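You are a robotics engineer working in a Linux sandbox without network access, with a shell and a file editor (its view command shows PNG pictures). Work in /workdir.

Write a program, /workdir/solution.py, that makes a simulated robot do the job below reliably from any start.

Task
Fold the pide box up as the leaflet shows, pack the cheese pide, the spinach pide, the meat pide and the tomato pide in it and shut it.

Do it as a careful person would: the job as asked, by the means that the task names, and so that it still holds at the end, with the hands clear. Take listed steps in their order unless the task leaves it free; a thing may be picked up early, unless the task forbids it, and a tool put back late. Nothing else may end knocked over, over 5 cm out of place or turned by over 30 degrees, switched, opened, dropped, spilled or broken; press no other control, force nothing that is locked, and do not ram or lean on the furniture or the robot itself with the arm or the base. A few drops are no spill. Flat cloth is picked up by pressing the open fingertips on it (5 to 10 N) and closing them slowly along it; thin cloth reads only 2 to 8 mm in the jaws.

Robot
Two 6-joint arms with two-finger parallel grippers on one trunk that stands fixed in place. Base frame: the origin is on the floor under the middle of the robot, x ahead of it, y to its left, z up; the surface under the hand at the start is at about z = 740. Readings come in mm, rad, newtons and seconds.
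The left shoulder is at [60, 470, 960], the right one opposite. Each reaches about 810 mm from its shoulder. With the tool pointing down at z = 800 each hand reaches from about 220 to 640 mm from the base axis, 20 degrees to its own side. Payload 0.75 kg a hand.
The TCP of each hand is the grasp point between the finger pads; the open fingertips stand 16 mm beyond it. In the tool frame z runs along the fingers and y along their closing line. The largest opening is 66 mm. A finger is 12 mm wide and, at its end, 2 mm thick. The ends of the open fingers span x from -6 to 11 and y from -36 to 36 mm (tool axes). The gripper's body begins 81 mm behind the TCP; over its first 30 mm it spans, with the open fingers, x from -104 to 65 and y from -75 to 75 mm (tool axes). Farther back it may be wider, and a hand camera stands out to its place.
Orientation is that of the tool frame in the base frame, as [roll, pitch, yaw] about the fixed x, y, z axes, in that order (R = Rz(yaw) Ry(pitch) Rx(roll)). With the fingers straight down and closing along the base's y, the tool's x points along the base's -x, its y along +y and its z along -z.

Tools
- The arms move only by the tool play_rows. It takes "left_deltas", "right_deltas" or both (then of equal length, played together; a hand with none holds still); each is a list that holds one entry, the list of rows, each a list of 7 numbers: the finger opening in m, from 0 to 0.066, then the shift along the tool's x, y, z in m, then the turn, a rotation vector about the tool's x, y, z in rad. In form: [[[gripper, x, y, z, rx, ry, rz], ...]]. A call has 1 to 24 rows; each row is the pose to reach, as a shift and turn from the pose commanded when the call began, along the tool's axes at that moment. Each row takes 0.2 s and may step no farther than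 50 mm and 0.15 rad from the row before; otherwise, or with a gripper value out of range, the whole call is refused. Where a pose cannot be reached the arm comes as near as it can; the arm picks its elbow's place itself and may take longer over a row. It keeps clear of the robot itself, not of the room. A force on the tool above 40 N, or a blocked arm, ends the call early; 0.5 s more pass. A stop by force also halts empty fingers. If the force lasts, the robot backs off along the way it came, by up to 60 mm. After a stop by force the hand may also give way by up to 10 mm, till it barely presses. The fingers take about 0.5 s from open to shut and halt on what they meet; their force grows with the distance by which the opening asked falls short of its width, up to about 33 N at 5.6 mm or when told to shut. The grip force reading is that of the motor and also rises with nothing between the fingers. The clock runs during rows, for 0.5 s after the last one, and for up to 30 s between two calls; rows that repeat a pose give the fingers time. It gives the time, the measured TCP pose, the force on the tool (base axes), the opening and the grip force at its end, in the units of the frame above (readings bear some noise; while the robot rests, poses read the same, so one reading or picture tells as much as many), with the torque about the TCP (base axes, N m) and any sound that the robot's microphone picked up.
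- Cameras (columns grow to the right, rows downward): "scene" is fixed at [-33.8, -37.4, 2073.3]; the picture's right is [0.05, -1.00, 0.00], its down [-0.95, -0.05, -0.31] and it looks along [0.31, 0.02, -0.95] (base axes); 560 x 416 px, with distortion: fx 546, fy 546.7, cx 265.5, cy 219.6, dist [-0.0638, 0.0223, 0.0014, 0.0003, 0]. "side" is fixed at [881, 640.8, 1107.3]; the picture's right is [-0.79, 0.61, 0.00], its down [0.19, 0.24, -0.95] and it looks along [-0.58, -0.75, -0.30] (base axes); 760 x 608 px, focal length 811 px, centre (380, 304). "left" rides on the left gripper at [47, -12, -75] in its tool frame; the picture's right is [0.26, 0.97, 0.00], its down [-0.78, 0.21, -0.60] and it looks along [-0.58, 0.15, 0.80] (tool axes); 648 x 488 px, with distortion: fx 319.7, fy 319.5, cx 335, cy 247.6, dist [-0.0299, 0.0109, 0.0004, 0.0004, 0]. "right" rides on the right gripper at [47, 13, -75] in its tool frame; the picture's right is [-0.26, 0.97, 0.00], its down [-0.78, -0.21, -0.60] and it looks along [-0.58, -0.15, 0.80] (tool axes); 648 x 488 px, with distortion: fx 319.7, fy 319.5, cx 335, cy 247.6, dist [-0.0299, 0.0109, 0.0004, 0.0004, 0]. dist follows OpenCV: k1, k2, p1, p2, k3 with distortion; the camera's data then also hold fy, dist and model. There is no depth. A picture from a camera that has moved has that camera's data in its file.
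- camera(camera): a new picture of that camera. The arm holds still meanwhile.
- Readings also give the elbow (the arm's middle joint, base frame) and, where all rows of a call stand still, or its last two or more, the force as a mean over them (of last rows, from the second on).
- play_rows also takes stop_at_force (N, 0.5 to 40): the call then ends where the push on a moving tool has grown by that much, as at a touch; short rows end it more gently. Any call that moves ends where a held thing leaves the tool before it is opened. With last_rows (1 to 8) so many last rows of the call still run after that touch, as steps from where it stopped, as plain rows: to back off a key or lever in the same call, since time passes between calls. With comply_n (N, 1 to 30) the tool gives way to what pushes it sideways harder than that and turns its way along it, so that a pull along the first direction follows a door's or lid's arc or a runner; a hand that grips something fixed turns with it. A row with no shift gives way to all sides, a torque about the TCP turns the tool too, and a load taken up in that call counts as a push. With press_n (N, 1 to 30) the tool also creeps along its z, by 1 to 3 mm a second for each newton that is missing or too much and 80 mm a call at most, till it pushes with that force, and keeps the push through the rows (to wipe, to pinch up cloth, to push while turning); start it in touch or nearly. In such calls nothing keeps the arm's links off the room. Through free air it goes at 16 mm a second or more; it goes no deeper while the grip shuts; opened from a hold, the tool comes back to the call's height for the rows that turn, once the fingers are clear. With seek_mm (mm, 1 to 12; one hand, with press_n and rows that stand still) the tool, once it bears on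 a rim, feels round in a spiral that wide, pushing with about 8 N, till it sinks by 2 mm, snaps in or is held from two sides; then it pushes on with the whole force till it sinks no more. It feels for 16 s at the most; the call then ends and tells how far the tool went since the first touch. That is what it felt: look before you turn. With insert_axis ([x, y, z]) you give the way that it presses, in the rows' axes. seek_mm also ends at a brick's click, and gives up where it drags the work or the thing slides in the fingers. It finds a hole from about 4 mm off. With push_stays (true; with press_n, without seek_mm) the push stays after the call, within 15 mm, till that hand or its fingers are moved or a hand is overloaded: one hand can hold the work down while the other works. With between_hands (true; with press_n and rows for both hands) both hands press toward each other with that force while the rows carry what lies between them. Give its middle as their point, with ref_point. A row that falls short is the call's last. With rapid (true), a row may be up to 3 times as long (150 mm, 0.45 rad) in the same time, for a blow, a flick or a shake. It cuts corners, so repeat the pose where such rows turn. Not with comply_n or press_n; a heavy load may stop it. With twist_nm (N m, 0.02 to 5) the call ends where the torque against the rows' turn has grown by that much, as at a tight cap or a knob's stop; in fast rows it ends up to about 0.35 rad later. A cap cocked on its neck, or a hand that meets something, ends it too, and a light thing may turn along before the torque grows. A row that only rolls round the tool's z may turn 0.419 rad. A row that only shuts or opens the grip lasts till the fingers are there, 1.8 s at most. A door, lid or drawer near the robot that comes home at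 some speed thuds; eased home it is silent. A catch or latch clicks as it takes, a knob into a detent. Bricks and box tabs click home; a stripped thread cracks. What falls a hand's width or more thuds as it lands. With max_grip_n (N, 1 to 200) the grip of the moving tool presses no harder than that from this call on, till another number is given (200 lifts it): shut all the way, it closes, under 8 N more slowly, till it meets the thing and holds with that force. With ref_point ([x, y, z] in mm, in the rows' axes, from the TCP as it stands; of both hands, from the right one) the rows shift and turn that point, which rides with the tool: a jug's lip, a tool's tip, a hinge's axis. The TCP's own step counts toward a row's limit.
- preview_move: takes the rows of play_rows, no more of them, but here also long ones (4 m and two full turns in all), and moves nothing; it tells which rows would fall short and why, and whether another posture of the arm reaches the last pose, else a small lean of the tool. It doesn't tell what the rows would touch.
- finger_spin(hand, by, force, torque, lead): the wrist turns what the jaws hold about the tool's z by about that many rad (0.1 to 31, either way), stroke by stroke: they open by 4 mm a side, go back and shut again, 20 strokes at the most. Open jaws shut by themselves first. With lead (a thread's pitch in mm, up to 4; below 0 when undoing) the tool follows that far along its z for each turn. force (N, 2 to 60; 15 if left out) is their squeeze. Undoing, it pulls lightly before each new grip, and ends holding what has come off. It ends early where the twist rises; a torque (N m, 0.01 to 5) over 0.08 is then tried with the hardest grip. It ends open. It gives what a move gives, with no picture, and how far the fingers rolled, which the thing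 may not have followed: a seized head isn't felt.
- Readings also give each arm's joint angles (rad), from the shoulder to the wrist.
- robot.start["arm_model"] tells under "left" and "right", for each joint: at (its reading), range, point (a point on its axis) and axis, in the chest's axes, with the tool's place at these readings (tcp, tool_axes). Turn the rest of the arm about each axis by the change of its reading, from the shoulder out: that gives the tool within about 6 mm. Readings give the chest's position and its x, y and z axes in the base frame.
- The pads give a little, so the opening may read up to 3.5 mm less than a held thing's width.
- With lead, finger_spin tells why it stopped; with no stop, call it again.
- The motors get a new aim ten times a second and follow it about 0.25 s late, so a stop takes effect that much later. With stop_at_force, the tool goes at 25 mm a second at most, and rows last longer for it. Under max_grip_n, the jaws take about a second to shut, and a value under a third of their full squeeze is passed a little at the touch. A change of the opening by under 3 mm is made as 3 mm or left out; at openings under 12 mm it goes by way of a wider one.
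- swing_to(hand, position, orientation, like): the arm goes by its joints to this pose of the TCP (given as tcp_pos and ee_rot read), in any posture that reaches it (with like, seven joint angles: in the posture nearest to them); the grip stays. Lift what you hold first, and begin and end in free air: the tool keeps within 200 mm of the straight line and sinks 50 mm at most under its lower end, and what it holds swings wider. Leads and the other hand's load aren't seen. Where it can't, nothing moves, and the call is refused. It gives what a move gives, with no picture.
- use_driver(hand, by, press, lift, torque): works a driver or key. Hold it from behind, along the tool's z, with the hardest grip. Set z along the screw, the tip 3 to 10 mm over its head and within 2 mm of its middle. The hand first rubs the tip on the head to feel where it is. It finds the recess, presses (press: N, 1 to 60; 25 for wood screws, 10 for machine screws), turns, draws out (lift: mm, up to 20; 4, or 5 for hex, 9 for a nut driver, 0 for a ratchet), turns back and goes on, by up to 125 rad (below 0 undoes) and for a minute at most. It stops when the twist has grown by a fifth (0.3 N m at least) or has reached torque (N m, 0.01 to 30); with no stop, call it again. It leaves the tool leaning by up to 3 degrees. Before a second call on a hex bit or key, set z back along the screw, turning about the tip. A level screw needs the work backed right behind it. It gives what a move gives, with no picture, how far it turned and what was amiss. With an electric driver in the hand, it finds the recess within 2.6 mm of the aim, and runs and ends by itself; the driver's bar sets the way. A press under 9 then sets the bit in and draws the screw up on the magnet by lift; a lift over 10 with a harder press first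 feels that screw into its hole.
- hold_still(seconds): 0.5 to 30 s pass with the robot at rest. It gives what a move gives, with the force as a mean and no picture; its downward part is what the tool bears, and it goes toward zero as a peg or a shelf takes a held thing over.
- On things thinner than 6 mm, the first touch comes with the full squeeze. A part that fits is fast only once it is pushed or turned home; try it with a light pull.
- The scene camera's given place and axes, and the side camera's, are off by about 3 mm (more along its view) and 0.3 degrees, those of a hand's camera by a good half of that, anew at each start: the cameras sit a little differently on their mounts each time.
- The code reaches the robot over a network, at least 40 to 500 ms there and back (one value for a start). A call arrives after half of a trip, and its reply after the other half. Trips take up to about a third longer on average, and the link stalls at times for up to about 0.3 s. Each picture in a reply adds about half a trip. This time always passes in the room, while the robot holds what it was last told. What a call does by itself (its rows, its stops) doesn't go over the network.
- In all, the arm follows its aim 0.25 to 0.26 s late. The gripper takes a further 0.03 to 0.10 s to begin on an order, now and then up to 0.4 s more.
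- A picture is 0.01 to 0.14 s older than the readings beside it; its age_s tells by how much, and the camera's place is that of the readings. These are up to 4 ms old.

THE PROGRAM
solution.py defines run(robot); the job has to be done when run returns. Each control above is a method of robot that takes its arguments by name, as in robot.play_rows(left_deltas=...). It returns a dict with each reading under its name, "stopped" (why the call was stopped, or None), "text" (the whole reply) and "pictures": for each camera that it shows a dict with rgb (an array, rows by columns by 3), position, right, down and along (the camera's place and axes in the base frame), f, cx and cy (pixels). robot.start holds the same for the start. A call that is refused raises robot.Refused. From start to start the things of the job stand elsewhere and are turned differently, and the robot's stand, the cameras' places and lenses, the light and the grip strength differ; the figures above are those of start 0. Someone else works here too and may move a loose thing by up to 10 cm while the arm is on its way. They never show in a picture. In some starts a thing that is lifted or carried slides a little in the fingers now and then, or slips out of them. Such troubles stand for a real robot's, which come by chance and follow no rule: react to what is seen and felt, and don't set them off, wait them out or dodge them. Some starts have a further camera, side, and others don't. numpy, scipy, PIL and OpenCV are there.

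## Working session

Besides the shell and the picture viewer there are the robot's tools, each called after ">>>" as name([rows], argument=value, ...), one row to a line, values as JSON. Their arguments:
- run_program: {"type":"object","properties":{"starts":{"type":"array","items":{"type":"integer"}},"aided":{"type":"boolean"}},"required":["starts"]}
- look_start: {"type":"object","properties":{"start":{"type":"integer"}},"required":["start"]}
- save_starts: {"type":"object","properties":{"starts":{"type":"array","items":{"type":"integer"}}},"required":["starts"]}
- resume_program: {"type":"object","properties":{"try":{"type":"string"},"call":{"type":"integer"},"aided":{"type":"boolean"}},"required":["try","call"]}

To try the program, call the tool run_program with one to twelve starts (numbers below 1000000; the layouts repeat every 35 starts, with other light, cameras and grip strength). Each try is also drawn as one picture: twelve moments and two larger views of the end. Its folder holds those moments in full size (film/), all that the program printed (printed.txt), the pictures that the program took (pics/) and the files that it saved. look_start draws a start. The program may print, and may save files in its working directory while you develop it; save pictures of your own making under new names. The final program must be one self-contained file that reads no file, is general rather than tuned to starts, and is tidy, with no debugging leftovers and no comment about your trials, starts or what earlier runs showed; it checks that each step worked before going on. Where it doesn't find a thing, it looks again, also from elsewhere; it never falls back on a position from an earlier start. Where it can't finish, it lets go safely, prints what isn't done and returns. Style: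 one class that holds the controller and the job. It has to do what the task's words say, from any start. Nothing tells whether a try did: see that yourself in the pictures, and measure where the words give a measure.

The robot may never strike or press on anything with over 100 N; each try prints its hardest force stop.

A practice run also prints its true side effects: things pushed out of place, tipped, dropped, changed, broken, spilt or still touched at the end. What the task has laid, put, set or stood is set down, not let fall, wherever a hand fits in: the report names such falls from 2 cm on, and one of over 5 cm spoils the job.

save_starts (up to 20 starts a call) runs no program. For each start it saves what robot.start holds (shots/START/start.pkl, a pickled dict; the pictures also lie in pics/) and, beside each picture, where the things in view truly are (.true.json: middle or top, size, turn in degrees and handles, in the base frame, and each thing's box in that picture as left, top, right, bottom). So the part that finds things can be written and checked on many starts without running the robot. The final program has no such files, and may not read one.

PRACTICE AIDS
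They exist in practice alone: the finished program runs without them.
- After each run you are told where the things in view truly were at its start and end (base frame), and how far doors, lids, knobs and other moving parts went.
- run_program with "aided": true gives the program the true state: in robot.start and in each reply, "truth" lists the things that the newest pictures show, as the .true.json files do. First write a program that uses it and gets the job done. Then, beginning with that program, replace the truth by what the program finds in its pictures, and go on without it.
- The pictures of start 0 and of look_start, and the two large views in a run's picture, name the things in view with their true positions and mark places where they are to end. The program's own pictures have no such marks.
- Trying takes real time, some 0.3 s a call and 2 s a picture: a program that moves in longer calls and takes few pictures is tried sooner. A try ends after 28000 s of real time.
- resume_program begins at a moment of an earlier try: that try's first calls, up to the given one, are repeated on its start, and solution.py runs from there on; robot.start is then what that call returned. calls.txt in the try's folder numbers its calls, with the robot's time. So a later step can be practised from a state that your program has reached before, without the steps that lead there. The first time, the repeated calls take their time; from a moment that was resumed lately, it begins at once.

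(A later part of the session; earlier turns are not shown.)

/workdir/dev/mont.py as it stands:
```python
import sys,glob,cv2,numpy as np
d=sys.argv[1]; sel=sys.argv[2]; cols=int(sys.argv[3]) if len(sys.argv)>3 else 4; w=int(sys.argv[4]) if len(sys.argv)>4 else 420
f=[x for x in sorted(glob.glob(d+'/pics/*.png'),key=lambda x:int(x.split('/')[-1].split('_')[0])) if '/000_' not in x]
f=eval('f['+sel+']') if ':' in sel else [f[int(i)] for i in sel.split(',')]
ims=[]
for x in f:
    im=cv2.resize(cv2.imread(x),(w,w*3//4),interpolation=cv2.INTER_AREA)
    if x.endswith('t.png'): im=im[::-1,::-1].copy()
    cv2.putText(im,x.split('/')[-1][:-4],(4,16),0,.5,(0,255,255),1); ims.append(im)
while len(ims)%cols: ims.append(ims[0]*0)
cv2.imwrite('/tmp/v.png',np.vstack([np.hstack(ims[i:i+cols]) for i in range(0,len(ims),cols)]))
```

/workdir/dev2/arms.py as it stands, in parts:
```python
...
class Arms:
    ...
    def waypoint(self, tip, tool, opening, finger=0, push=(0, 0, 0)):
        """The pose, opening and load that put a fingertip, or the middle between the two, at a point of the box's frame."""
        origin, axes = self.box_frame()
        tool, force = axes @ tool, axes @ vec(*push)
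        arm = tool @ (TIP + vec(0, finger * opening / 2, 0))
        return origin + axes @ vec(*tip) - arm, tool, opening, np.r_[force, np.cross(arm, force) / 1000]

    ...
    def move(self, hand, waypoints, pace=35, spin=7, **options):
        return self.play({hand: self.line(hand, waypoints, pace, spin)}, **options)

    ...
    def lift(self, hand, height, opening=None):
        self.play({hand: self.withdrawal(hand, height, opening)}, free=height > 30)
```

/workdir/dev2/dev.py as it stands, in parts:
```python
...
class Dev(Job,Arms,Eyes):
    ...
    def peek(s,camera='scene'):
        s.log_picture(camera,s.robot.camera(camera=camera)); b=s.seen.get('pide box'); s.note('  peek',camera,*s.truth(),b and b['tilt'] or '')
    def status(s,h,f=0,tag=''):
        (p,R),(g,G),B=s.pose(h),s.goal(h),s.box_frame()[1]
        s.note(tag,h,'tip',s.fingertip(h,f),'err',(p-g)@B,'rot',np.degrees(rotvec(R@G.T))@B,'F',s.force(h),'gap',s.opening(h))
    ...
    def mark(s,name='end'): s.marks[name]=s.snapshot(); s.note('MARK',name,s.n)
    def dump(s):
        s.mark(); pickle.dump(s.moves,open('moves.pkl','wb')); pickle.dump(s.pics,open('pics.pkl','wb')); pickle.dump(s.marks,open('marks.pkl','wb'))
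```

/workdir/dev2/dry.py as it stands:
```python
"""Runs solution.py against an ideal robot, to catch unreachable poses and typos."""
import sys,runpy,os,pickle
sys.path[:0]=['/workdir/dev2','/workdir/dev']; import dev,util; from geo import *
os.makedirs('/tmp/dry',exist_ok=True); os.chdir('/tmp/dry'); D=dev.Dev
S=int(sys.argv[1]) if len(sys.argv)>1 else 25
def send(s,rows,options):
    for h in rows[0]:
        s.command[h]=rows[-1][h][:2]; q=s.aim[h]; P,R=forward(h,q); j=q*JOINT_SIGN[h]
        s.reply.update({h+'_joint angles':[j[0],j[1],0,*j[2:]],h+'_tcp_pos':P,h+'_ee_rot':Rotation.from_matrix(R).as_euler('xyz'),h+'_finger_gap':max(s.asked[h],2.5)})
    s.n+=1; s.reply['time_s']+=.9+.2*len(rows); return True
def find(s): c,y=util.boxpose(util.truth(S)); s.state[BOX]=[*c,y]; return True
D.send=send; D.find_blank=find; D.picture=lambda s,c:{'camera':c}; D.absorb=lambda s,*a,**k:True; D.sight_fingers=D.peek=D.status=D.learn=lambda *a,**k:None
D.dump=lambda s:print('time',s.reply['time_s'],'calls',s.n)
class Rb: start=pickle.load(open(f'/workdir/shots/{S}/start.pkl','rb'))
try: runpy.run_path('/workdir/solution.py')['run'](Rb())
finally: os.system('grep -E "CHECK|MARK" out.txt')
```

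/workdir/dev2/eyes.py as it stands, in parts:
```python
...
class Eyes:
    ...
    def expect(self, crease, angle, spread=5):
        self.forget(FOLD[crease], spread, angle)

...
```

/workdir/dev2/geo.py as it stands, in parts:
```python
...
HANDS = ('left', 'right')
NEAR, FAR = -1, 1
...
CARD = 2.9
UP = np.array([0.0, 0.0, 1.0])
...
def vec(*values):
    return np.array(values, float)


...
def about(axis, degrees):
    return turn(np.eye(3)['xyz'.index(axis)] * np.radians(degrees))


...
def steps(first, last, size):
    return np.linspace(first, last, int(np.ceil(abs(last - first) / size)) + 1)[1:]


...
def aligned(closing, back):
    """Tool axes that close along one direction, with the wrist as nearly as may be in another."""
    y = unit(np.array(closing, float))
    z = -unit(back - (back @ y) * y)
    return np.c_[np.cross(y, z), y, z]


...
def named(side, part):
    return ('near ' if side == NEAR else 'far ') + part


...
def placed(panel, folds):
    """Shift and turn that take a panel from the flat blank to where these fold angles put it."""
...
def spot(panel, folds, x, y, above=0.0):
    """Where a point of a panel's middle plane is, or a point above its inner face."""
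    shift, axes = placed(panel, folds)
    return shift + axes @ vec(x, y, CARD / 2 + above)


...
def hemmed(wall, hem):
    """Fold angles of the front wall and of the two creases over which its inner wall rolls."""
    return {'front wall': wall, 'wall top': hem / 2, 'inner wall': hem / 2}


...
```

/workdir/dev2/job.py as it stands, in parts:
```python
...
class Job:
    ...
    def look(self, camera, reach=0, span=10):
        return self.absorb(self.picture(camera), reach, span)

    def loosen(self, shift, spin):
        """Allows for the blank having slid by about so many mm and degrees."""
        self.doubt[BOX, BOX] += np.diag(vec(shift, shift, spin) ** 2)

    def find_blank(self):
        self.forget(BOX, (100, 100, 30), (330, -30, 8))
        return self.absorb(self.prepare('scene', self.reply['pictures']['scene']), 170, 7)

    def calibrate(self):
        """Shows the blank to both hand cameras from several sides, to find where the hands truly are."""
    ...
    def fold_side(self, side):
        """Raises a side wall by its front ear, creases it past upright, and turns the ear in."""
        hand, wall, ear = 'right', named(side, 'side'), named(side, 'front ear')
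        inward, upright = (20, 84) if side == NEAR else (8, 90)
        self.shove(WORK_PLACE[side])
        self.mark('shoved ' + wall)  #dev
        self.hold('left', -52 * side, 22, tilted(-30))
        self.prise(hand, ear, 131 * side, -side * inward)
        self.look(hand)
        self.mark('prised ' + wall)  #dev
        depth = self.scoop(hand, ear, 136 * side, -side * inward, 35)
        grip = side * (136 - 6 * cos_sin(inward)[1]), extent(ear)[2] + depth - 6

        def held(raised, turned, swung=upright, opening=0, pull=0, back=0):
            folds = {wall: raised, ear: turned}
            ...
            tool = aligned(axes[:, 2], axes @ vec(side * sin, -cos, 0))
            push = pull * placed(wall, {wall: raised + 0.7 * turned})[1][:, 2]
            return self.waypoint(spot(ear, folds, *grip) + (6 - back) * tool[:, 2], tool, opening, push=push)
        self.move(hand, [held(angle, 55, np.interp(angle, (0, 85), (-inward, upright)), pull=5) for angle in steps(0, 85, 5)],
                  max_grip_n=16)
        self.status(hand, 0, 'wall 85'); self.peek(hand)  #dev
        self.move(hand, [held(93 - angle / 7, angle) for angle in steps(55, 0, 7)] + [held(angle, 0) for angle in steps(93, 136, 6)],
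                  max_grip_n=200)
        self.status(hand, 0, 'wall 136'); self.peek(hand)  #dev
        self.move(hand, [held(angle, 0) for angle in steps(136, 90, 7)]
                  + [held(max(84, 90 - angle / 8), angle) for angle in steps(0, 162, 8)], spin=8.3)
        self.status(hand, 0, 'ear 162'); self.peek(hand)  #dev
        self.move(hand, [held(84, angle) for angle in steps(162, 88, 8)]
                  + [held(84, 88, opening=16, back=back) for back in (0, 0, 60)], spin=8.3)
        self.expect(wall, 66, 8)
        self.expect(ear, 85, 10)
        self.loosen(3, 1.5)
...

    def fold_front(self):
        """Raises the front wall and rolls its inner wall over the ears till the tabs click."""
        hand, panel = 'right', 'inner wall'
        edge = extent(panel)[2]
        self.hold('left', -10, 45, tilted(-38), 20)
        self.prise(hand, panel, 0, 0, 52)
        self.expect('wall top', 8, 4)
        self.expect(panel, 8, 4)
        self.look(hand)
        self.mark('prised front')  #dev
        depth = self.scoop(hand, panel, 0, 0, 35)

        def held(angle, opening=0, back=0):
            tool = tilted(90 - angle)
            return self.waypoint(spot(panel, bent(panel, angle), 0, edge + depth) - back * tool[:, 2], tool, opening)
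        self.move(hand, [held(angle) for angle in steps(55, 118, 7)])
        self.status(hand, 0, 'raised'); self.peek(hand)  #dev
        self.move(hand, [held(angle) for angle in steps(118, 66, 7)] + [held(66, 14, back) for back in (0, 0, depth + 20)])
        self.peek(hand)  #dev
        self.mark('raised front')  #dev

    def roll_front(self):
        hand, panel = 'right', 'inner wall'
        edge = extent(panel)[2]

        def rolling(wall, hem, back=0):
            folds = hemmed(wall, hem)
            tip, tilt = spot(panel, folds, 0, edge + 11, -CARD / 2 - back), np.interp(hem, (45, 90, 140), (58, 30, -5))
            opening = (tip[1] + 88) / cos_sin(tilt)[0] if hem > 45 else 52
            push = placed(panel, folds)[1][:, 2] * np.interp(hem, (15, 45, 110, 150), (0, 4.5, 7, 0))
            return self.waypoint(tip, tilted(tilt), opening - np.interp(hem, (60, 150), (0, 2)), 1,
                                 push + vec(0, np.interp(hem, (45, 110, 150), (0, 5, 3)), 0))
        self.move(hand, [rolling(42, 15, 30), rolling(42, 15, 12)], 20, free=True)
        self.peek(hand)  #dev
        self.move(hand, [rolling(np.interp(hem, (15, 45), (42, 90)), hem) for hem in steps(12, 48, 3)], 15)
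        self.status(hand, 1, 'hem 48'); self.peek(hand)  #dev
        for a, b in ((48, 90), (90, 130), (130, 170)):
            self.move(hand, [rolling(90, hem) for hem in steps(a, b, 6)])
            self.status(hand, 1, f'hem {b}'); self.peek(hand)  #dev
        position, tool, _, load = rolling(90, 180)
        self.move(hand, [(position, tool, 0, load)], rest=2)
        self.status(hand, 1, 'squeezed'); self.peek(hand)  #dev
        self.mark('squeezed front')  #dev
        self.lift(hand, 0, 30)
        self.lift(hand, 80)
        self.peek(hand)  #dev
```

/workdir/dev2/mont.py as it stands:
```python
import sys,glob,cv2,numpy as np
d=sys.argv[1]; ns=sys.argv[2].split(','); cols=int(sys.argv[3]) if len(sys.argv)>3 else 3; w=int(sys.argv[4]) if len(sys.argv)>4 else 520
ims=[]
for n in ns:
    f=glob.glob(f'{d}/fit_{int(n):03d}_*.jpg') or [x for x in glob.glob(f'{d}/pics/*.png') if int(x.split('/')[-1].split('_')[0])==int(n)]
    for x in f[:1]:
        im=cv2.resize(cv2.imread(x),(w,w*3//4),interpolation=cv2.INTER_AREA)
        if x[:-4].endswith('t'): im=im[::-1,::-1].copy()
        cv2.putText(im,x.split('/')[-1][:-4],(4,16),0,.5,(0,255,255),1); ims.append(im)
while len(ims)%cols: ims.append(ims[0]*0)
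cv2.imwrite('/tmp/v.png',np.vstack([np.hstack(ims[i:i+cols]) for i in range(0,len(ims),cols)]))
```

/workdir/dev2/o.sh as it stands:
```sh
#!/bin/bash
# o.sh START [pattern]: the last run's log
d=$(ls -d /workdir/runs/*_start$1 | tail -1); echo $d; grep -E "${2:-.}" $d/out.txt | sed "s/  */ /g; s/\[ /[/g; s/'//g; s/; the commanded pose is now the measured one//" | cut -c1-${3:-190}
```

```bash
cd /workdir; dev2/o.sh 25 . 220; ls runs/035_start25/pics
```

```text
/workdir/runs/035_start25
[101 170s] holds left tip [-9.7 47.8 2.9] err [0.2 2.7 -0.9] rot [0.4 -0.4 -0.2] F [-3.7 7.1 20. ] gap 0.0
[103 171s] see right ok 41/0 tip [-1.3 -169.4 71.9] moved [-0.2 1.2 -0.1] box [345. -82.9 4.9] err [1.2 -3.8 -1.1] {ns: 67, nfe: 89, fs: 71, ffe: 85} {ns: 70, nfe: 85, fs: 69, ffe: 84}
[105 173s] see right ok 40/0 tip [-0.1 -169. 27.4] moved [0.1 0.1 0.1] box [345. -82.9 4.9] err [1.2 -3.7 -1.1] {ns: 67, nfe: 89, fs: 71, ffe: 85} {ns: 70, nfe: 85, fs: 69, ffe: 84}
[106 175s] settle right [-0.9 0.5 -0.6]
[107 176s] on table right tip [-1.1 -193.5 -0.6] err [-1. 0.5 -0.5] rot [0.1 0.3 -0. ] F [-1.5 -0.8 7.4] gap 48.3
[108 178s] at edge right tip [-1. -187.6 -0.4] err [-0.7 -2.2 -0.5] rot [-0.1 0.4 -0.2] F [-4.1 -8. 4.1] gap 49.0
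[109 180s] squeezed right tip [-0.7 -139.4 2. ] err [0.2 0.2 -0.6] rot [0.3 -0.1 -0.2] F [3.7 1. 16.8] gap 47.6
[110 184s] peak right tip [-1.3 -141.9 3.5] err [-0.2 -1.4 -0.3] rot [-0.2 0.2 -0.5] F [-1.8 -4.8 19.2] gap 42.8
[113 188s] see right ok 44/4 tip [-1.2 -165.5 37.2] moved [-1.9 1.2 0.6] box [347.6 -83.7 4.8] err [3.2 -3.6 -1.2] {WT: 5, IW: 14, ns: 67, nfe: 89, fs: 71, ffe: 85} {IW: 20, ns: 70, nfe: 85, fs: 69, ffe: 84}
[113 188s] MARK prised front 113
[115 193s] before edge right tip [0.6 -188.8 4.1] err [0.6 0.5 1.1] rot [0.3 -0.1 -0.3] F [-0.2 0.5 -1.2] gap 44.6
[117 198s] pinched right tip [1. -153.7 57.3] err [1. -4.3 -1.7] rot [-0.3 -0.1 0.1] F [-0.7 -6.9 1.7] gap 2.3
[118 202s] raised right tip [0.5 -74. 86.2] err [0.5 -1.9 2.2] rot [-0.2 -0.2 0.1] F [-5.5 -6.7 4.8] gap 2.1
[119 202s] peek right [345.2 -80.5 6. ] {FW: 84, WT: 6, IW: 29, ns: 69, nfe: 87, fs: 69, ffe: 87} 
[121 206s] peek right [345.2 -80.9 6. ] {FW: 41, IW: 21, ns: 69, nfe: 85, fs: 69, ffe: 84} 
[121 206s] MARK raised front 121
[123 208s] peek right [345.2 -81. 6. ] {FW: 30, IW: 20, ns: 69, nfe: 85, fs: 69, ffe: 84} 
[124 212s] hem 48 right tip [-0.1 -58.3 82.9] err [0. -0.1 2.2] rot [-0.2 -0.3 0.2] F [-4.2 -7.1 4.2] gap 54.5
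[125 212s] peek right [345.3 -80.9 6. ] {FW: 90, WT: -4, IW: 12, ns: 69, nfe: 90, fs: 69, ffe: 90} 
[126 216s] !! stopped in row 7 (right hand): the held thing left the tool []
[127 217s] hem 90 right tip [0.7 -49.9 54.8] err [0.1 -0.3 -0. ] rot [-0. 0. -0.] F [0.9 -1. -1.8] gap 47.4
[128 217s] peek right [345.8 -80.2 6.3] {FW: 83, IW: 20, ns: 69, nfe: 87, fs: 68, ffe: 87} 
[129 220s] hem 130 right tip [0.6 -53.5 29. ] err [0.5 -1.1 -1.9] rot [-0.3 -0.1 -0.3] F [-5.2 -6.2 0.3] gap 34.5
[130 220s] peek right [345.5 -79.9 6.2] {FW: 88, IW: 20, ns: 69, nfe: 89, fs: 68, ffe: 89} 
[131 222s] hem 170 right tip [3.7 -70.5 20.2] err [3.5 1.3 4.4] rot [0.4 -0.6 -0.2] F [0.9 -2.5 3. ] gap 14.5
[132 222s] peek right [345.5 -79.4 6.3] {FW: 93, IW: 20, ns: 68, nfe: 99, fs: 68, ffe: 99} 
[133 224s] squeezed right tip [4.3 -81.5 20.3] err [4.1 -0.5 5.6] rot [0.2 -0.7 0.1] F [1.1 -4. 4.7] gap 2.1
[134 224s] peek right [345.8 -79.2 6.4] {FW: 95, WT: -3, IW: 12, ns: 68, nfe: 103, fs: 68, ffe: 103} 
[134 224s] MARK squeezed front 134
[137 227s] peek right [345.6 -78.8 6.4] {FW: 52, IW: 20, ns: 68, nfe: 85, fs: 68, ffe: 84} 
[137 227s] MARK end 137
122_right.json
122_right.png
127_right.json
127_right.png
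130_right.json
130_right.png
139_right.json
139_right.png
146_right.json
146_right.png
148_right.json
148_right.png
151_right.json
151_right.png
153_right.json
153_right.png
156_right.json
156_right.png
159_right.json
159_right.png
161_right.json
161_right.png
163_right.json
163_right.png
166_right.json
166_right.png
```

```bash
cd /workdir; python3 dev2/mont.py runs/035_start25 139,146,148,151,153,156 3 480
```

```text
(no output)
```

View /tmp/v.png

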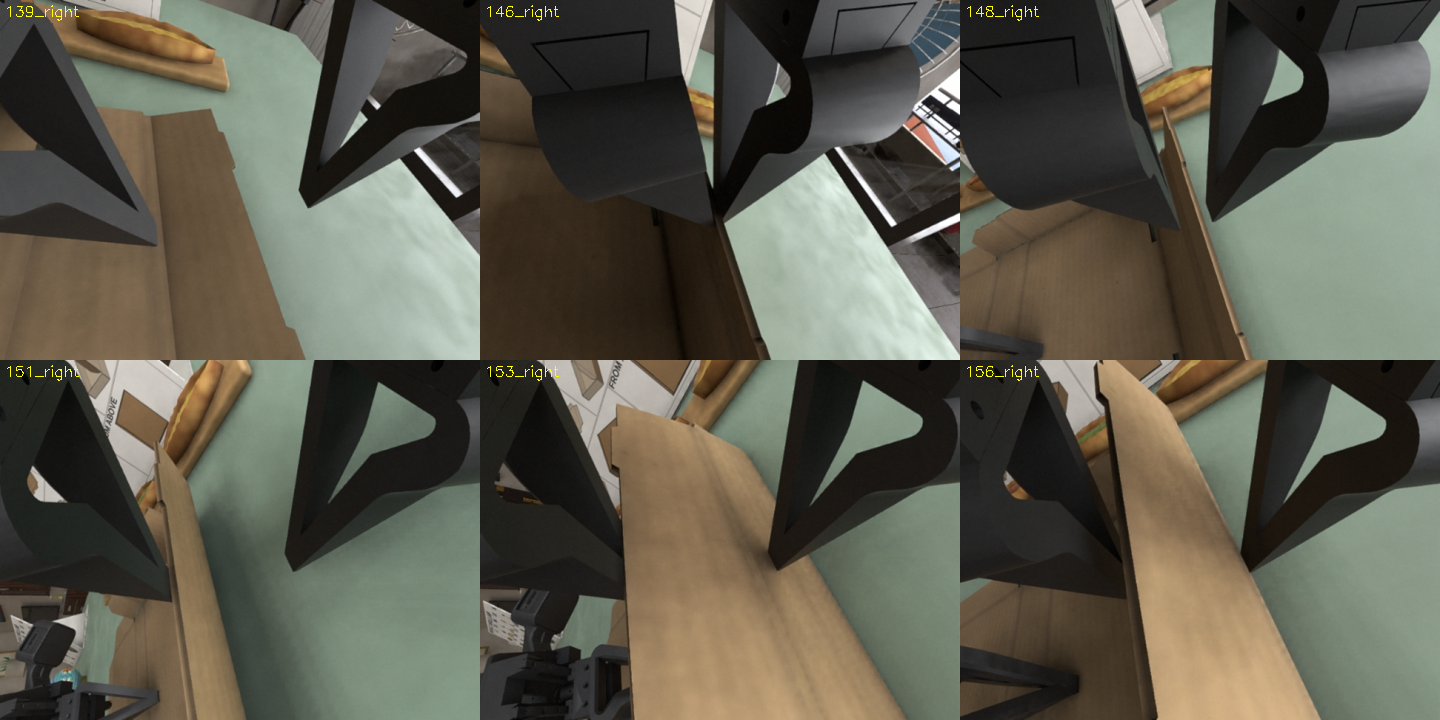

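```bash
cd /workdir; python3 - <<'E'
p='dev2/job.py'; s=open(p).read()
s=s.replace('''        def rolling(wall, hem, back=0):
            folds = hemmed(wall, hem)
            tip, tilt = spot(panel, folds, 0, edge + 11, -CARD / 2 - back)''','''        def rolling(wall, hem, back=0, depth=11):
            folds = hemmed(wall, hem)
            tip, tilt = spot(panel, folds, 0, edge + depth, -CARD / 2 - back)''')
s=s.replace("[rolling(42, 15, 30), rolling(42, 15, 12)]","[rolling(42, 15, 0, -30), rolling(42, 15, 25, -20), rolling(42, 15, 18, 6)]")
open(p,'w').write(s)
E
cat > solution.py <<'E'
import sys; sys.path.insert(0,'/workdir/dev2')
from dev import *
def run(robot):
    a=Dev(robot,resume=('035_start25','raised front'))
    try:
        a.roll_front()
    finally: a.dump()
E
python3 dev2/dry.py; sed -n 118,124p runs/035_start25/calls.txt
```

```text
[127 220s] MARK squeezed front 127
time 223.60000000000002 calls 129
118 202.4 s play_rows
119 202.7 s camera
120 205.8 s play_rows
121 206.1 s camera
122 208.2 s play_rows
123 208.4 s camera
124 212.3 s play_rows
```

>>> resume_program(try="035_start25", call=121, aided=true)

```text
start 25: the program ran to its end; ended at 227 s after 17 calls; force stops 2, the hardest at 42 N; side effects: pide box is still touched; picture: runs/036_start25/film.png
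truly, at the start (base frame, mm): pide box middle [354.0, -22.0, 741.0], turned 13.0 degrees; cheese pide middle [562.0, -204.0, 763.0], turned 90.0 degrees; pide box inside top [353.0, -21.0, 743.0], turned 13.0 degrees; spinach pide middle [569.0, -50.0, 762.0], turned 85.0 degrees; meat pide middle [576.0, 103.0, 762.0], turned 89.0 degrees; tomato pide middle [584.0, 257.0, 763.0], turned 84.0 degrees; pide box wall top middle [385.0, -157.0, 741.0], turned to -0.0 degrees (shut 90.0, open 0.0); pide box inner wall middle [392.0, -183.0, 741.0], turned to -0.0 degrees (shut 90.0, open 0.0); pide box front wall middle [379.0, -130.0, 741.0], turned to -0.0 degrees (shut 90.0, open 0.0); pide box left front ear middle [248.0, -163.0, 741.0], turned to -0.0 degrees (shut 90.0, open 0.0); pide box right front ear middle [511.0, -101.0, 741.0], turned to -0.0 degrees (shut 90.0, open 0.0); pide box left side middle [222.0, -53.0, 741.0], turned to 0.0 degrees (shut 90.0, open 0.0); pide box back wall middle [328.0, 86.0, 741.0], turned to -0.0 degrees (shut 90.0, open 0.0); pide box right side middle [486.0, 9.0, 741.0], turned to 0.0 degrees (shut 90.0, open 0.0); pide box lid middle [304.0, 188.0, 741.0], turned to 0.0 degrees (shut 90.0, open 0.0); pide box right back ear middle [460.0, 116.0, 741.0], turned to 0.0 degrees (shut 90.0, open 0.0)
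truly, at the end (base frame, mm): pide box middle [346.0, -80.0, 741.0], turned 6.0 degrees; cheese pide middle [562.0, -204.0, 763.0], turned 90.0 degrees; pide box inside top [346.0, -79.0, 743.0], turned 6.0 degrees; spinach pide middle [569.0, -50.0, 762.0], turned 85.0 degrees; meat pide middle [576.0, 103.0, 762.0], turned 89.0 degrees; tomato pide middle [584.0, 257.0, 763.0], turned 84.0 degrees; pide box back wall middle [334.0, 30.0, 741.0], turned to 0.1 degrees (shut 90.0, open 0.0); pide box inner wall middle [358.0, -189.0, 812.0], turned to 34.1 degrees (shut 90.0, open 0.0); pide box left back ear middle [215.0, 16.0, 764.0], turned to -0.1 degrees (shut 90.0, open 0.0); pide box left side middle [227.0, -93.0, 764.0], turned to 69.5 degrees (shut 90.0, open 0.0); pide box wall top middle [358.0, -192.0, 786.0], turned to 9.5 degrees (shut 90.0, open 0.0); pide box right back ear middle [453.0, 42.0, 764.0], turned to -0.1 degrees (shut 90.0, open 0.0); pide box right side middle [465.0, -67.0, 764.0], turned to 69.5 degrees (shut 90.0, open 0.0); pide box front wall middle [357.0, -179.0, 762.0], turned to 58.8 degrees (shut 90.0, open 0.0); pide box right front ear middle [447.0, -156.0, 774.0], turned to 84.3 degrees (shut 90.0, open 0.0); pide box lid middle [323.0, 135.0, 742.0], turned to -0.1 degrees (shut 90.0, open 0.0)
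truly, parts that move: pide box wall top turns from 90 (shut) to 0 (open) degrees: -0 at the start, -0.6 to 22.4 on the way, 9.5 at the end; pide box inner wall turns from 90 (shut) to 0 (open) degrees: -0 at the start, -0 to 64.4 on the way, 34.1 at the end; pide box front wall turns from 90 (shut) to 0 (open) degrees: -0 at the start, -0.2 to 103.9 on the way, 58.8 at the end; pide box left front ear turns from 90 (shut) to 0 (open) degrees: -0 at the start, -0 to 143.8 on the way, 133.2 at the end; pide box right front ear turns from 90 (shut) to 0 (open) degrees: -0 at the start, -0 to 143.7 on the way, 84.3 at the end; pide box left side turns from 90 (shut) to 0 (open) degrees: 0 at the start, 0 to 75.2 on the way, 69.5 at the end; pide box back wall turns from 90 (shut) to 0 (open) degrees: -0 at the start, -0 to 0.2 on the way, 0.1 at the end; pide box right side turns from 90 (shut) to 0 (open) degrees: 0 at the start, 0 to 75.2 on the way, 69.5 at the end
```

```bash
cd /workdir; dev2/o.sh 25 . 220; ls runs/036_start25/pics | grep png | tr '\n' ' '
```

```text
/workdir/runs/036_start25
[123 209s] peek right [345.2 -80.9 6. ] {FW: 41, IW: 21, ns: 69, nfe: 85, fs: 69, ffe: 84} 
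[124 213s] hem 48 right tip [-0.5 -58.7 78.9] err [-0.5 0.3 -0.5] rot [-0.2 0.1 -0.1] F [-0.9 -2.7 -0.5] gap 51.5
[125 213s] peek right [345.3 -80.9 6. ] {FW: 96, WT: 8, IW: 32, ns: 69, nfe: 107, fs: 68, ffe: 107} 
[126 215s] hem 90 right tip [-0.1 -43.1 63.8] err [-0.1 3.6 7.7] rot [0.8 -0.4 0.1] F [-2.4 -2.5 9.6] gap 47.1
[127 215s] peek right [345.3 -81.1 6. ] {FW: 102, WT: 16, IW: 49, ns: 66, nfe: 130, fs: 67, ffe: 128} 
[128 218s] hem 130 right tip [0.5 -39.3 57.8] err [0.2 13.2 26.1] rot [2.8 -1.4 0.5] F [-15.9 -9. 31.2] gap 32.9
[129 218s] peek right [345.3 -81. 5.9] {FW: 104, WT: 21, IW: 50, ns: 70, nfe: 140, fs: 68, ffe: 141} 
[130 220s] !! stopped in row 4 (right hand): the force on the tool passed its limit at 40 N (the readings are from after the stop) []
[131 221s] hem 170 right tip [1.6 -37.2 57.3] err [0.2 0.1 -0.1] rot [0.2 0. -0.1] F [0.4 3.3 2.8] gap 32.7
[132 221s] peek right [345.7 -80.6 6.1] {FW: 103, WT: 22, IW: 52, ns: 69, nfe: 144, fs: 70, ffe: 144} 
[133 223s] squeezed right tip [1.7 -43.7 56.1] err [0.8 36.6 41.5] rot [6.5 -3.5 0.3] F [-6.9 15.4 29.5] gap 0.0
[134 223s] peek right [345.8 -80.3 6.1] {FW: 96, WT: 22, IW: 62, ns: 74, nfe: 137, fs: 74, ffe: 137} 
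[134 223s] MARK squeezed front 134
[135 224s] !! stopped in row 2 (right hand): the force on the tool passed its limit at 42 N (the readings are from after the stop) []
[138 227s] peek right [346. -80.2 6.2] {FW: 59, WT: 10, IW: 34, ns: 70, fs: 70, ffe: 84} 
[138 227s] MARK end 138
150_right.png 153_right.png 155_right.png 157_right.png 159_right.png 163_right.png 165_right.png 169_right.png 
```

```bash
cd /workdir; python3 - <<'E'
p='dev2/job.py'; s=open(p).read()
a=s.index("        self.status(hand, 0, 'wall 136')")
b=s.index("    def fold_front")
s=s[:a]+'''        self.move(hand, [held(angle, 0) for angle in steps(136, 86, 7)] + [held(86, 0, opening=14, back=back) for back in (0, 0, 50)])
        self.peek(hand)  #dev
        self.mark('raised ' + wall)  #dev
        self.crease_side(side)

    def crease_side(self, side):
        hand, wall, ear = 'right', named(side, 'side'), named(side, 'front ear')

        def pushing(angle, force=0, radius=38, height=0):
            folds = {wall: angle}
            tool = about('y', side * np.interp(angle, (90, 160), (-12, 10))) @ aligned((-side, 0, 0), UP)
            return self.waypoint(spot(wall, folds, side * (111.5 + radius), -66, -CARD / 2) + height * UP, tool, 40, -1,
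                                 force * placed(wall, folds)[1][:, 2])
        self.move(hand, [pushing(50, 0, 46, 35), pushing(50, 0, 46)], 20, free=True)
        self.move(hand, [pushing(angle, np.interp(angle, (70, 135, 172), (0, 10, 12))) for angle in steps(75, 173, 9)])
        self.status(hand, -1, 'wall 173'); self.peek(hand)  #dev
        self.move(hand, [pushing(angle, np.interp(angle, (90, 172), (0, 9))) for angle in steps(173, 84, 12)])
        self.status(hand, -1, 'back'); self.peek(hand)  #dev

        def held(raised, turned, opening=0, back=0):
            folds = {wall: raised, ear: turned}
            axes = placed(ear, folds)[1]
            tool = aligned(axes[:, 2], axes @ vec(side, -0.1, 0))
            return self.waypoint(spot(ear, folds, side * 131, -122) - back * tool[:, 2], tool, opening)
        self.move(hand, [held(92, 3, 34, 8), held(92, 3, 30)], free=True)
        self.move(hand, [held(92, 3)], rest=1)
        self.status(hand, 0, 'pinched'); self.peek(hand)  #dev
        self.move(hand, [held(max(85, 90 - angle / 8), angle) for angle in steps(3, 162, 8)], spin=8.3)
        self.status(hand, 0, 'ear 162'); self.peek(hand)  #dev
        self.move(hand, [held(np.interp(angle, (88, 120), (93, 85)), angle) for angle in steps(162, 88, 8)]
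                  + [held(93, 88, 16, back) for back in (0, 0, 60)], spin=8.3)
        self.expect(wall, 88, 5)
        self.expect(ear, 85, 10)
        self.loosen(3, 1.5)
        self.lift('left', 70, 66)
        for camera in HANDS:
            self.look(camera, span=15)
        self.mark('folded ' + wall)  #dev

'''+s[b:]
open(p,'w').write(s)
E
cat > solution.py <<'E'
import sys; sys.path.insert(0,'/workdir/dev2')
from dev import *
def run(robot):
    a=Dev(robot)
    try:
        a.find_blank(); a.calibrate(); a.mark('calibrated')
        a.fold_side(FAR); a.fold_side(NEAR); a.fold_front(); a.roll_front()
    finally: a.dump()
E
python3 dev2/dry.py
```

```text
[4 13s] MARK calibrated 4
[9 25s] MARK shoved far side 9
[21 47s] MARK prised far side 21
[28 66s] MARK raised far side 28
[29 68s]    CHECK right hands 14 line [186, 197]
[36 88s] MARK folded far side 36
[41 97s] MARK shoved near side 41
[53 119s] MARK prised near side 53
[59 136s]    CHECK right stand 8 line [183]
[60 139s] MARK raised near side 60
[68 160s] MARK folded near side 68
[80 182s] MARK prised front 80
[86 198s] MARK raised front 86
[92 212s] MARK squeezed front 92
time 215.59999999999994 calls 94
```

```bash
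cd /workdir; sed -i "s/steps(136, 86, 7)\] + \[held(86, 0, opening=14/steps(136, 92, 7)] + [held(92, 0, opening=14/; s/self.hold('left', -52 \* side, 22, tilted(-30))/self.hold('left', -52 * side, 28, tilted(-32))/" dev2/job.py; python3 dev2/dry.py | grep CHECK; python3 dev2/dry.py 4 | grep CHECK
```

```text
(no output)
```

>>> run_program(starts=[25,4], aided=true)

```text
start 25: the program ran to its end; ended at 257 s after 154 calls; force stops 1, the hardest at 44 N; side effects: pide box is still touched; picture: runs/037_start25/film.png
truly, at the start (base frame, mm): pide box middle [354.0, -22.0, 741.0], turned 13.0 degrees; cheese pide middle [562.0, -204.0, 763.0], turned 90.0 degrees; pide box inside top [353.0, -21.0, 743.0], turned 13.0 degrees; spinach pide middle [569.0, -50.0, 762.0], turned 85.0 degrees; meat pide middle [576.0, 103.0, 762.0], turned 89.0 degrees; tomato pide middle [584.0, 257.0, 763.0], turned 84.0 degrees; pide box wall top middle [385.0, -157.0, 741.0], turned to -0.0 degrees (shut 90.0, open 0.0); pide box inner wall middle [392.0, -183.0, 741.0], turned to -0.0 degrees (shut 90.0, open 0.0); pide box front wall middle [379.0, -130.0, 741.0], turned to -0.0 degrees (shut 90.0, open 0.0); pide box left front ear middle [248.0, -163.0, 741.0], turned to -0.0 degrees (shut 90.0, open 0.0); pide box right front ear middle [511.0, -101.0, 741.0], turned to -0.0 degrees (shut 90.0, open 0.0); pide box left side middle [222.0, -53.0, 741.0], turned to 0.0 degrees (shut 90.0, open 0.0); pide box back wall middle [328.0, 86.0, 741.0], turned to -0.0 degrees (shut 90.0, open 0.0); pide box right side middle [486.0, 9.0, 741.0], turned to 0.0 degrees (shut 90.0, open 0.0); pide box lid middle [304.0, 188.0, 741.0], turned to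 0.0 degrees (shut 90.0, open 0.0); pide box right back ear middle [460.0, 116.0, 741.0], turned to 0.0 degrees (shut 90.0, open 0.0)
truly, at the end (base frame, mm): pide box middle [345.0, -62.0, 741.0], turned 7.0 degrees; cheese pide middle [562.0, -204.0, 763.0], turned 90.0 degrees; pide box inside top [344.0, -60.0, 743.0], turned 7.0 degrees; spinach pide middle [569.0, -50.0, 762.0], turned 85.0 degrees; meat pide middle [576.0, 103.0, 762.0], turned 89.0 degrees; tomato pide middle [584.0, 257.0, 763.0], turned 84.0 degrees; pide box back wall middle [332.0, 48.0, 742.0], turned to 0.2 degrees (shut 90.0, open 0.0); pide box front wall middle [357.0, -172.0, 742.0], turned to 0.0 degrees (shut 90.0, open 0.0); pide box right front ear middle [442.0, -139.0, 771.0], turned to 80.4 degrees (shut 90.0, open 0.0); pide box left side middle [231.0, -75.0, 765.0], turned to 83.6 degrees (shut 90.0, open 0.0); pide box left front ear middle [270.0, -158.0, 769.0], turned to 82.0 degrees (shut 90.0, open 0.0); pide box wall top middle [360.0, -199.0, 742.0], turned to -0.4 degrees (shut 90.0, open 0.0); pide box right side middle [460.0, -48.0, 765.0], turned to 78.0 degrees (shut 90.0, open 0.0); pide box left back ear middle [209.0, 32.0, 764.0], turned to -20.9 degrees (shut 90.0, open 0.0); pide box inner wall middle [364.0, -226.0, 742.0], turned to 0.5 degrees (shut 90.0, open 0.0); pide box right back ear middle [455.0, 61.0, 763.0], turned to -16.0 degrees (shut 90.0, open 0.0)
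truly, parts that move: pide box wall top turns from 90 (shut) to 0 (open) degrees: -0 at the start, -0.4 to 0.8 on the way, -0.4 at the end; pide box inner wall turns from 90 (shut) to 0 (open) degrees: -0 at the start, -0 to 1.2 on the way, 0.5 at the end; pide box front wall turns from 90 (shut) to 0 (open) degrees: -0 at the start, -0.1 to 0.6 on the way, 0 at the end; pide box left front ear turns from 90 (shut) to 0 (open) degrees: -0 at the start, -43.9 to 153.7 on the way, 82 at the end; pide box right front ear turns from 90 (shut) to 0 (open) degrees: -0 at the start, -27.8 to 151.2 on the way, 80.4 at the end; pide box left side turns from 90 (shut) to 0 (open) degrees: 0 at the start, 0 to 150.6 on the way, 83.6 at the end; pide box back wall turns from 90 (shut) to 0 (open) degrees: -0 at the start, -0.1 to 0.2 on the way, 0.2 at the end; pide box right side turns from 90 (shut) to 0 (open) degrees: 0 at the start, 0 to 146.8 on the way, 78 at the end

start 4: the program ran to its end; ended at 233 s after 157 calls; force stops 1, the hardest at 42 N; side effects: pide box is still touched; picture: runs/037_start4/film.png
truly, at the start (base frame, mm): pide box middle [262.0, -35.0, 741.0], turned -2.0 degrees; cheese pide middle [522.0, 203.0, 763.0], turned -88.0 degrees; pide box inside top [262.0, -33.0, 743.0], turned -2.0 degrees; spinach pide middle [518.0, 49.0, 762.0], turned -93.0 degrees; meat pide middle [515.0, -105.0, 762.0], turned -89.0 degrees; tomato pide middle [511.0, -259.0, 763.0], turned -94.0 degrees; pide box right front ear middle [394.0, -151.0, 741.0], turned to -0.0 degrees (shut 90.0, open 0.0); pide box right lid wing middle [393.0, 181.0, 741.0], turned to 0.0 degrees (shut 90.0, open 0.0); pide box lid middle [267.0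, 182.0, 741.0], turned to 0.0 degrees (shut 90.0, open 0.0); pide box back wall middle [265.0, 76.0, 741.0], turned to -0.0 degrees (shut 90.0, open 0.0); pide box right back ear middle [400.0, 72.0, 741.0], turned to 0.0 degrees (shut 90.0, open 0.0); pide box inner wall middle [257.0, -200.0, 741.0], turned to -0.0 degrees (shut 90.0, open 0.0); pide box wall top middle [258.0, -173.0, 741.0], turned to -0.0 degrees (shut 90.0, open 0.0); pide box front wall middle [259.0, -145.0, 741.0], turned to -0.0 degrees (shut 90.0, open 0.0); pide box right side middle [397.0, -38.0, 741.0], turned to 0.0 degrees (shut 90.0, open 0.0); pide box lid flap middle [270.0, 283.0, 741.0], turned to 0.0 degrees (shut 90.0, open 0.0)
truly, at the end (base frame, mm): pide box middle [349.0, -67.0, 741.0], turned 4.0 degrees; cheese pide middle [522.0, 203.0, 763.0], turned -88.0 degrees; pide box inside top [349.0, -65.0, 743.0], turned 4.0 degrees; spinach pide middle [518.0, 49.0, 762.0], turned -93.0 degrees; meat pide middle [515.0, -105.0, 762.0], turned -89.0 degrees; tomato pide middle [511.0, -259.0, 763.0], turned -94.0 degrees; pide box back wall middle [341.0, 44.0, 742.0], turned to 0.2 degrees (shut 90.0, open 0.0); pide box front wall middle [358.0, -177.0, 742.0], turned to 0.1 degrees (shut 90.0, open 0.0); pide box left side middle [235.0, -75.0, 765.0], turned to 82.3 degrees (shut 90.0, open 0.0); pide box right front ear middle [444.0, -148.0, 771.0], turned to 79.7 degrees (shut 90.0, open 0.0); pide box left front ear middle [270.0, -161.0, 769.0], turned to 80.0 degrees (shut 90.0, open 0.0); pide box wall top middle [360.0, -204.0, 742.0], turned to -0.6 degrees (shut 90.0, open 0.0); pide box right side middle [466.0, -58.0, 765.0], turned to 77.5 degrees (shut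 90.0, open 0.0); pide box left back ear middle [216.0, 31.0, 764.0], turned to -23.1 degrees (shut 90.0, open 0.0); pide box inner wall middle [362.0, -231.0, 742.0], turned to 0.6 degrees (shut 90.0, open 0.0); pide box right back ear middle [464.0, 52.0, 763.0], turned to -14.3 degrees (shut 90.0, open 0.0)
truly, parts that move: pide box right front ear turns from 90 (shut) to 0 (open) degrees: -0 at the start, -26.4 to 151.4 on the way, 79.7 at the end; pide box right lid wing turns from 90 (shut) to 0 (open) degrees: 0 at the start, 0 to 0.3 on the way, 0.3 at the end; pide box lid turns from 90 (shut) to 0 (open) degrees: 0 at the start, -0.2 to 0 on the way, -0.2 at the end; pide box back wall turns from 90 (shut) to 0 (open) degrees: -0 at the start, -0 to 0.2 on the way, 0.2 at the end; pide box right back ear turns from 90 (shut) to 0 (open) degrees: 0 at the start, -25.2 to 0.1 on the way, -14.3 at the end; pide box inner wall turns from 90 (shut) to 0 (open) degrees: -0 at the start, -0 to 1.2 on the way, 0.6 at the end; pide box wall top turns from 90 (shut) to 0 (open) degrees: -0 at the start, -0.6 to 0.7 on the way, -0.6 at the end; pide box front wall turns from 90 (shut) to 0 (open) degrees: -0 at the start, -0.2 to 0.4 on the way, 0.1 at the end
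```

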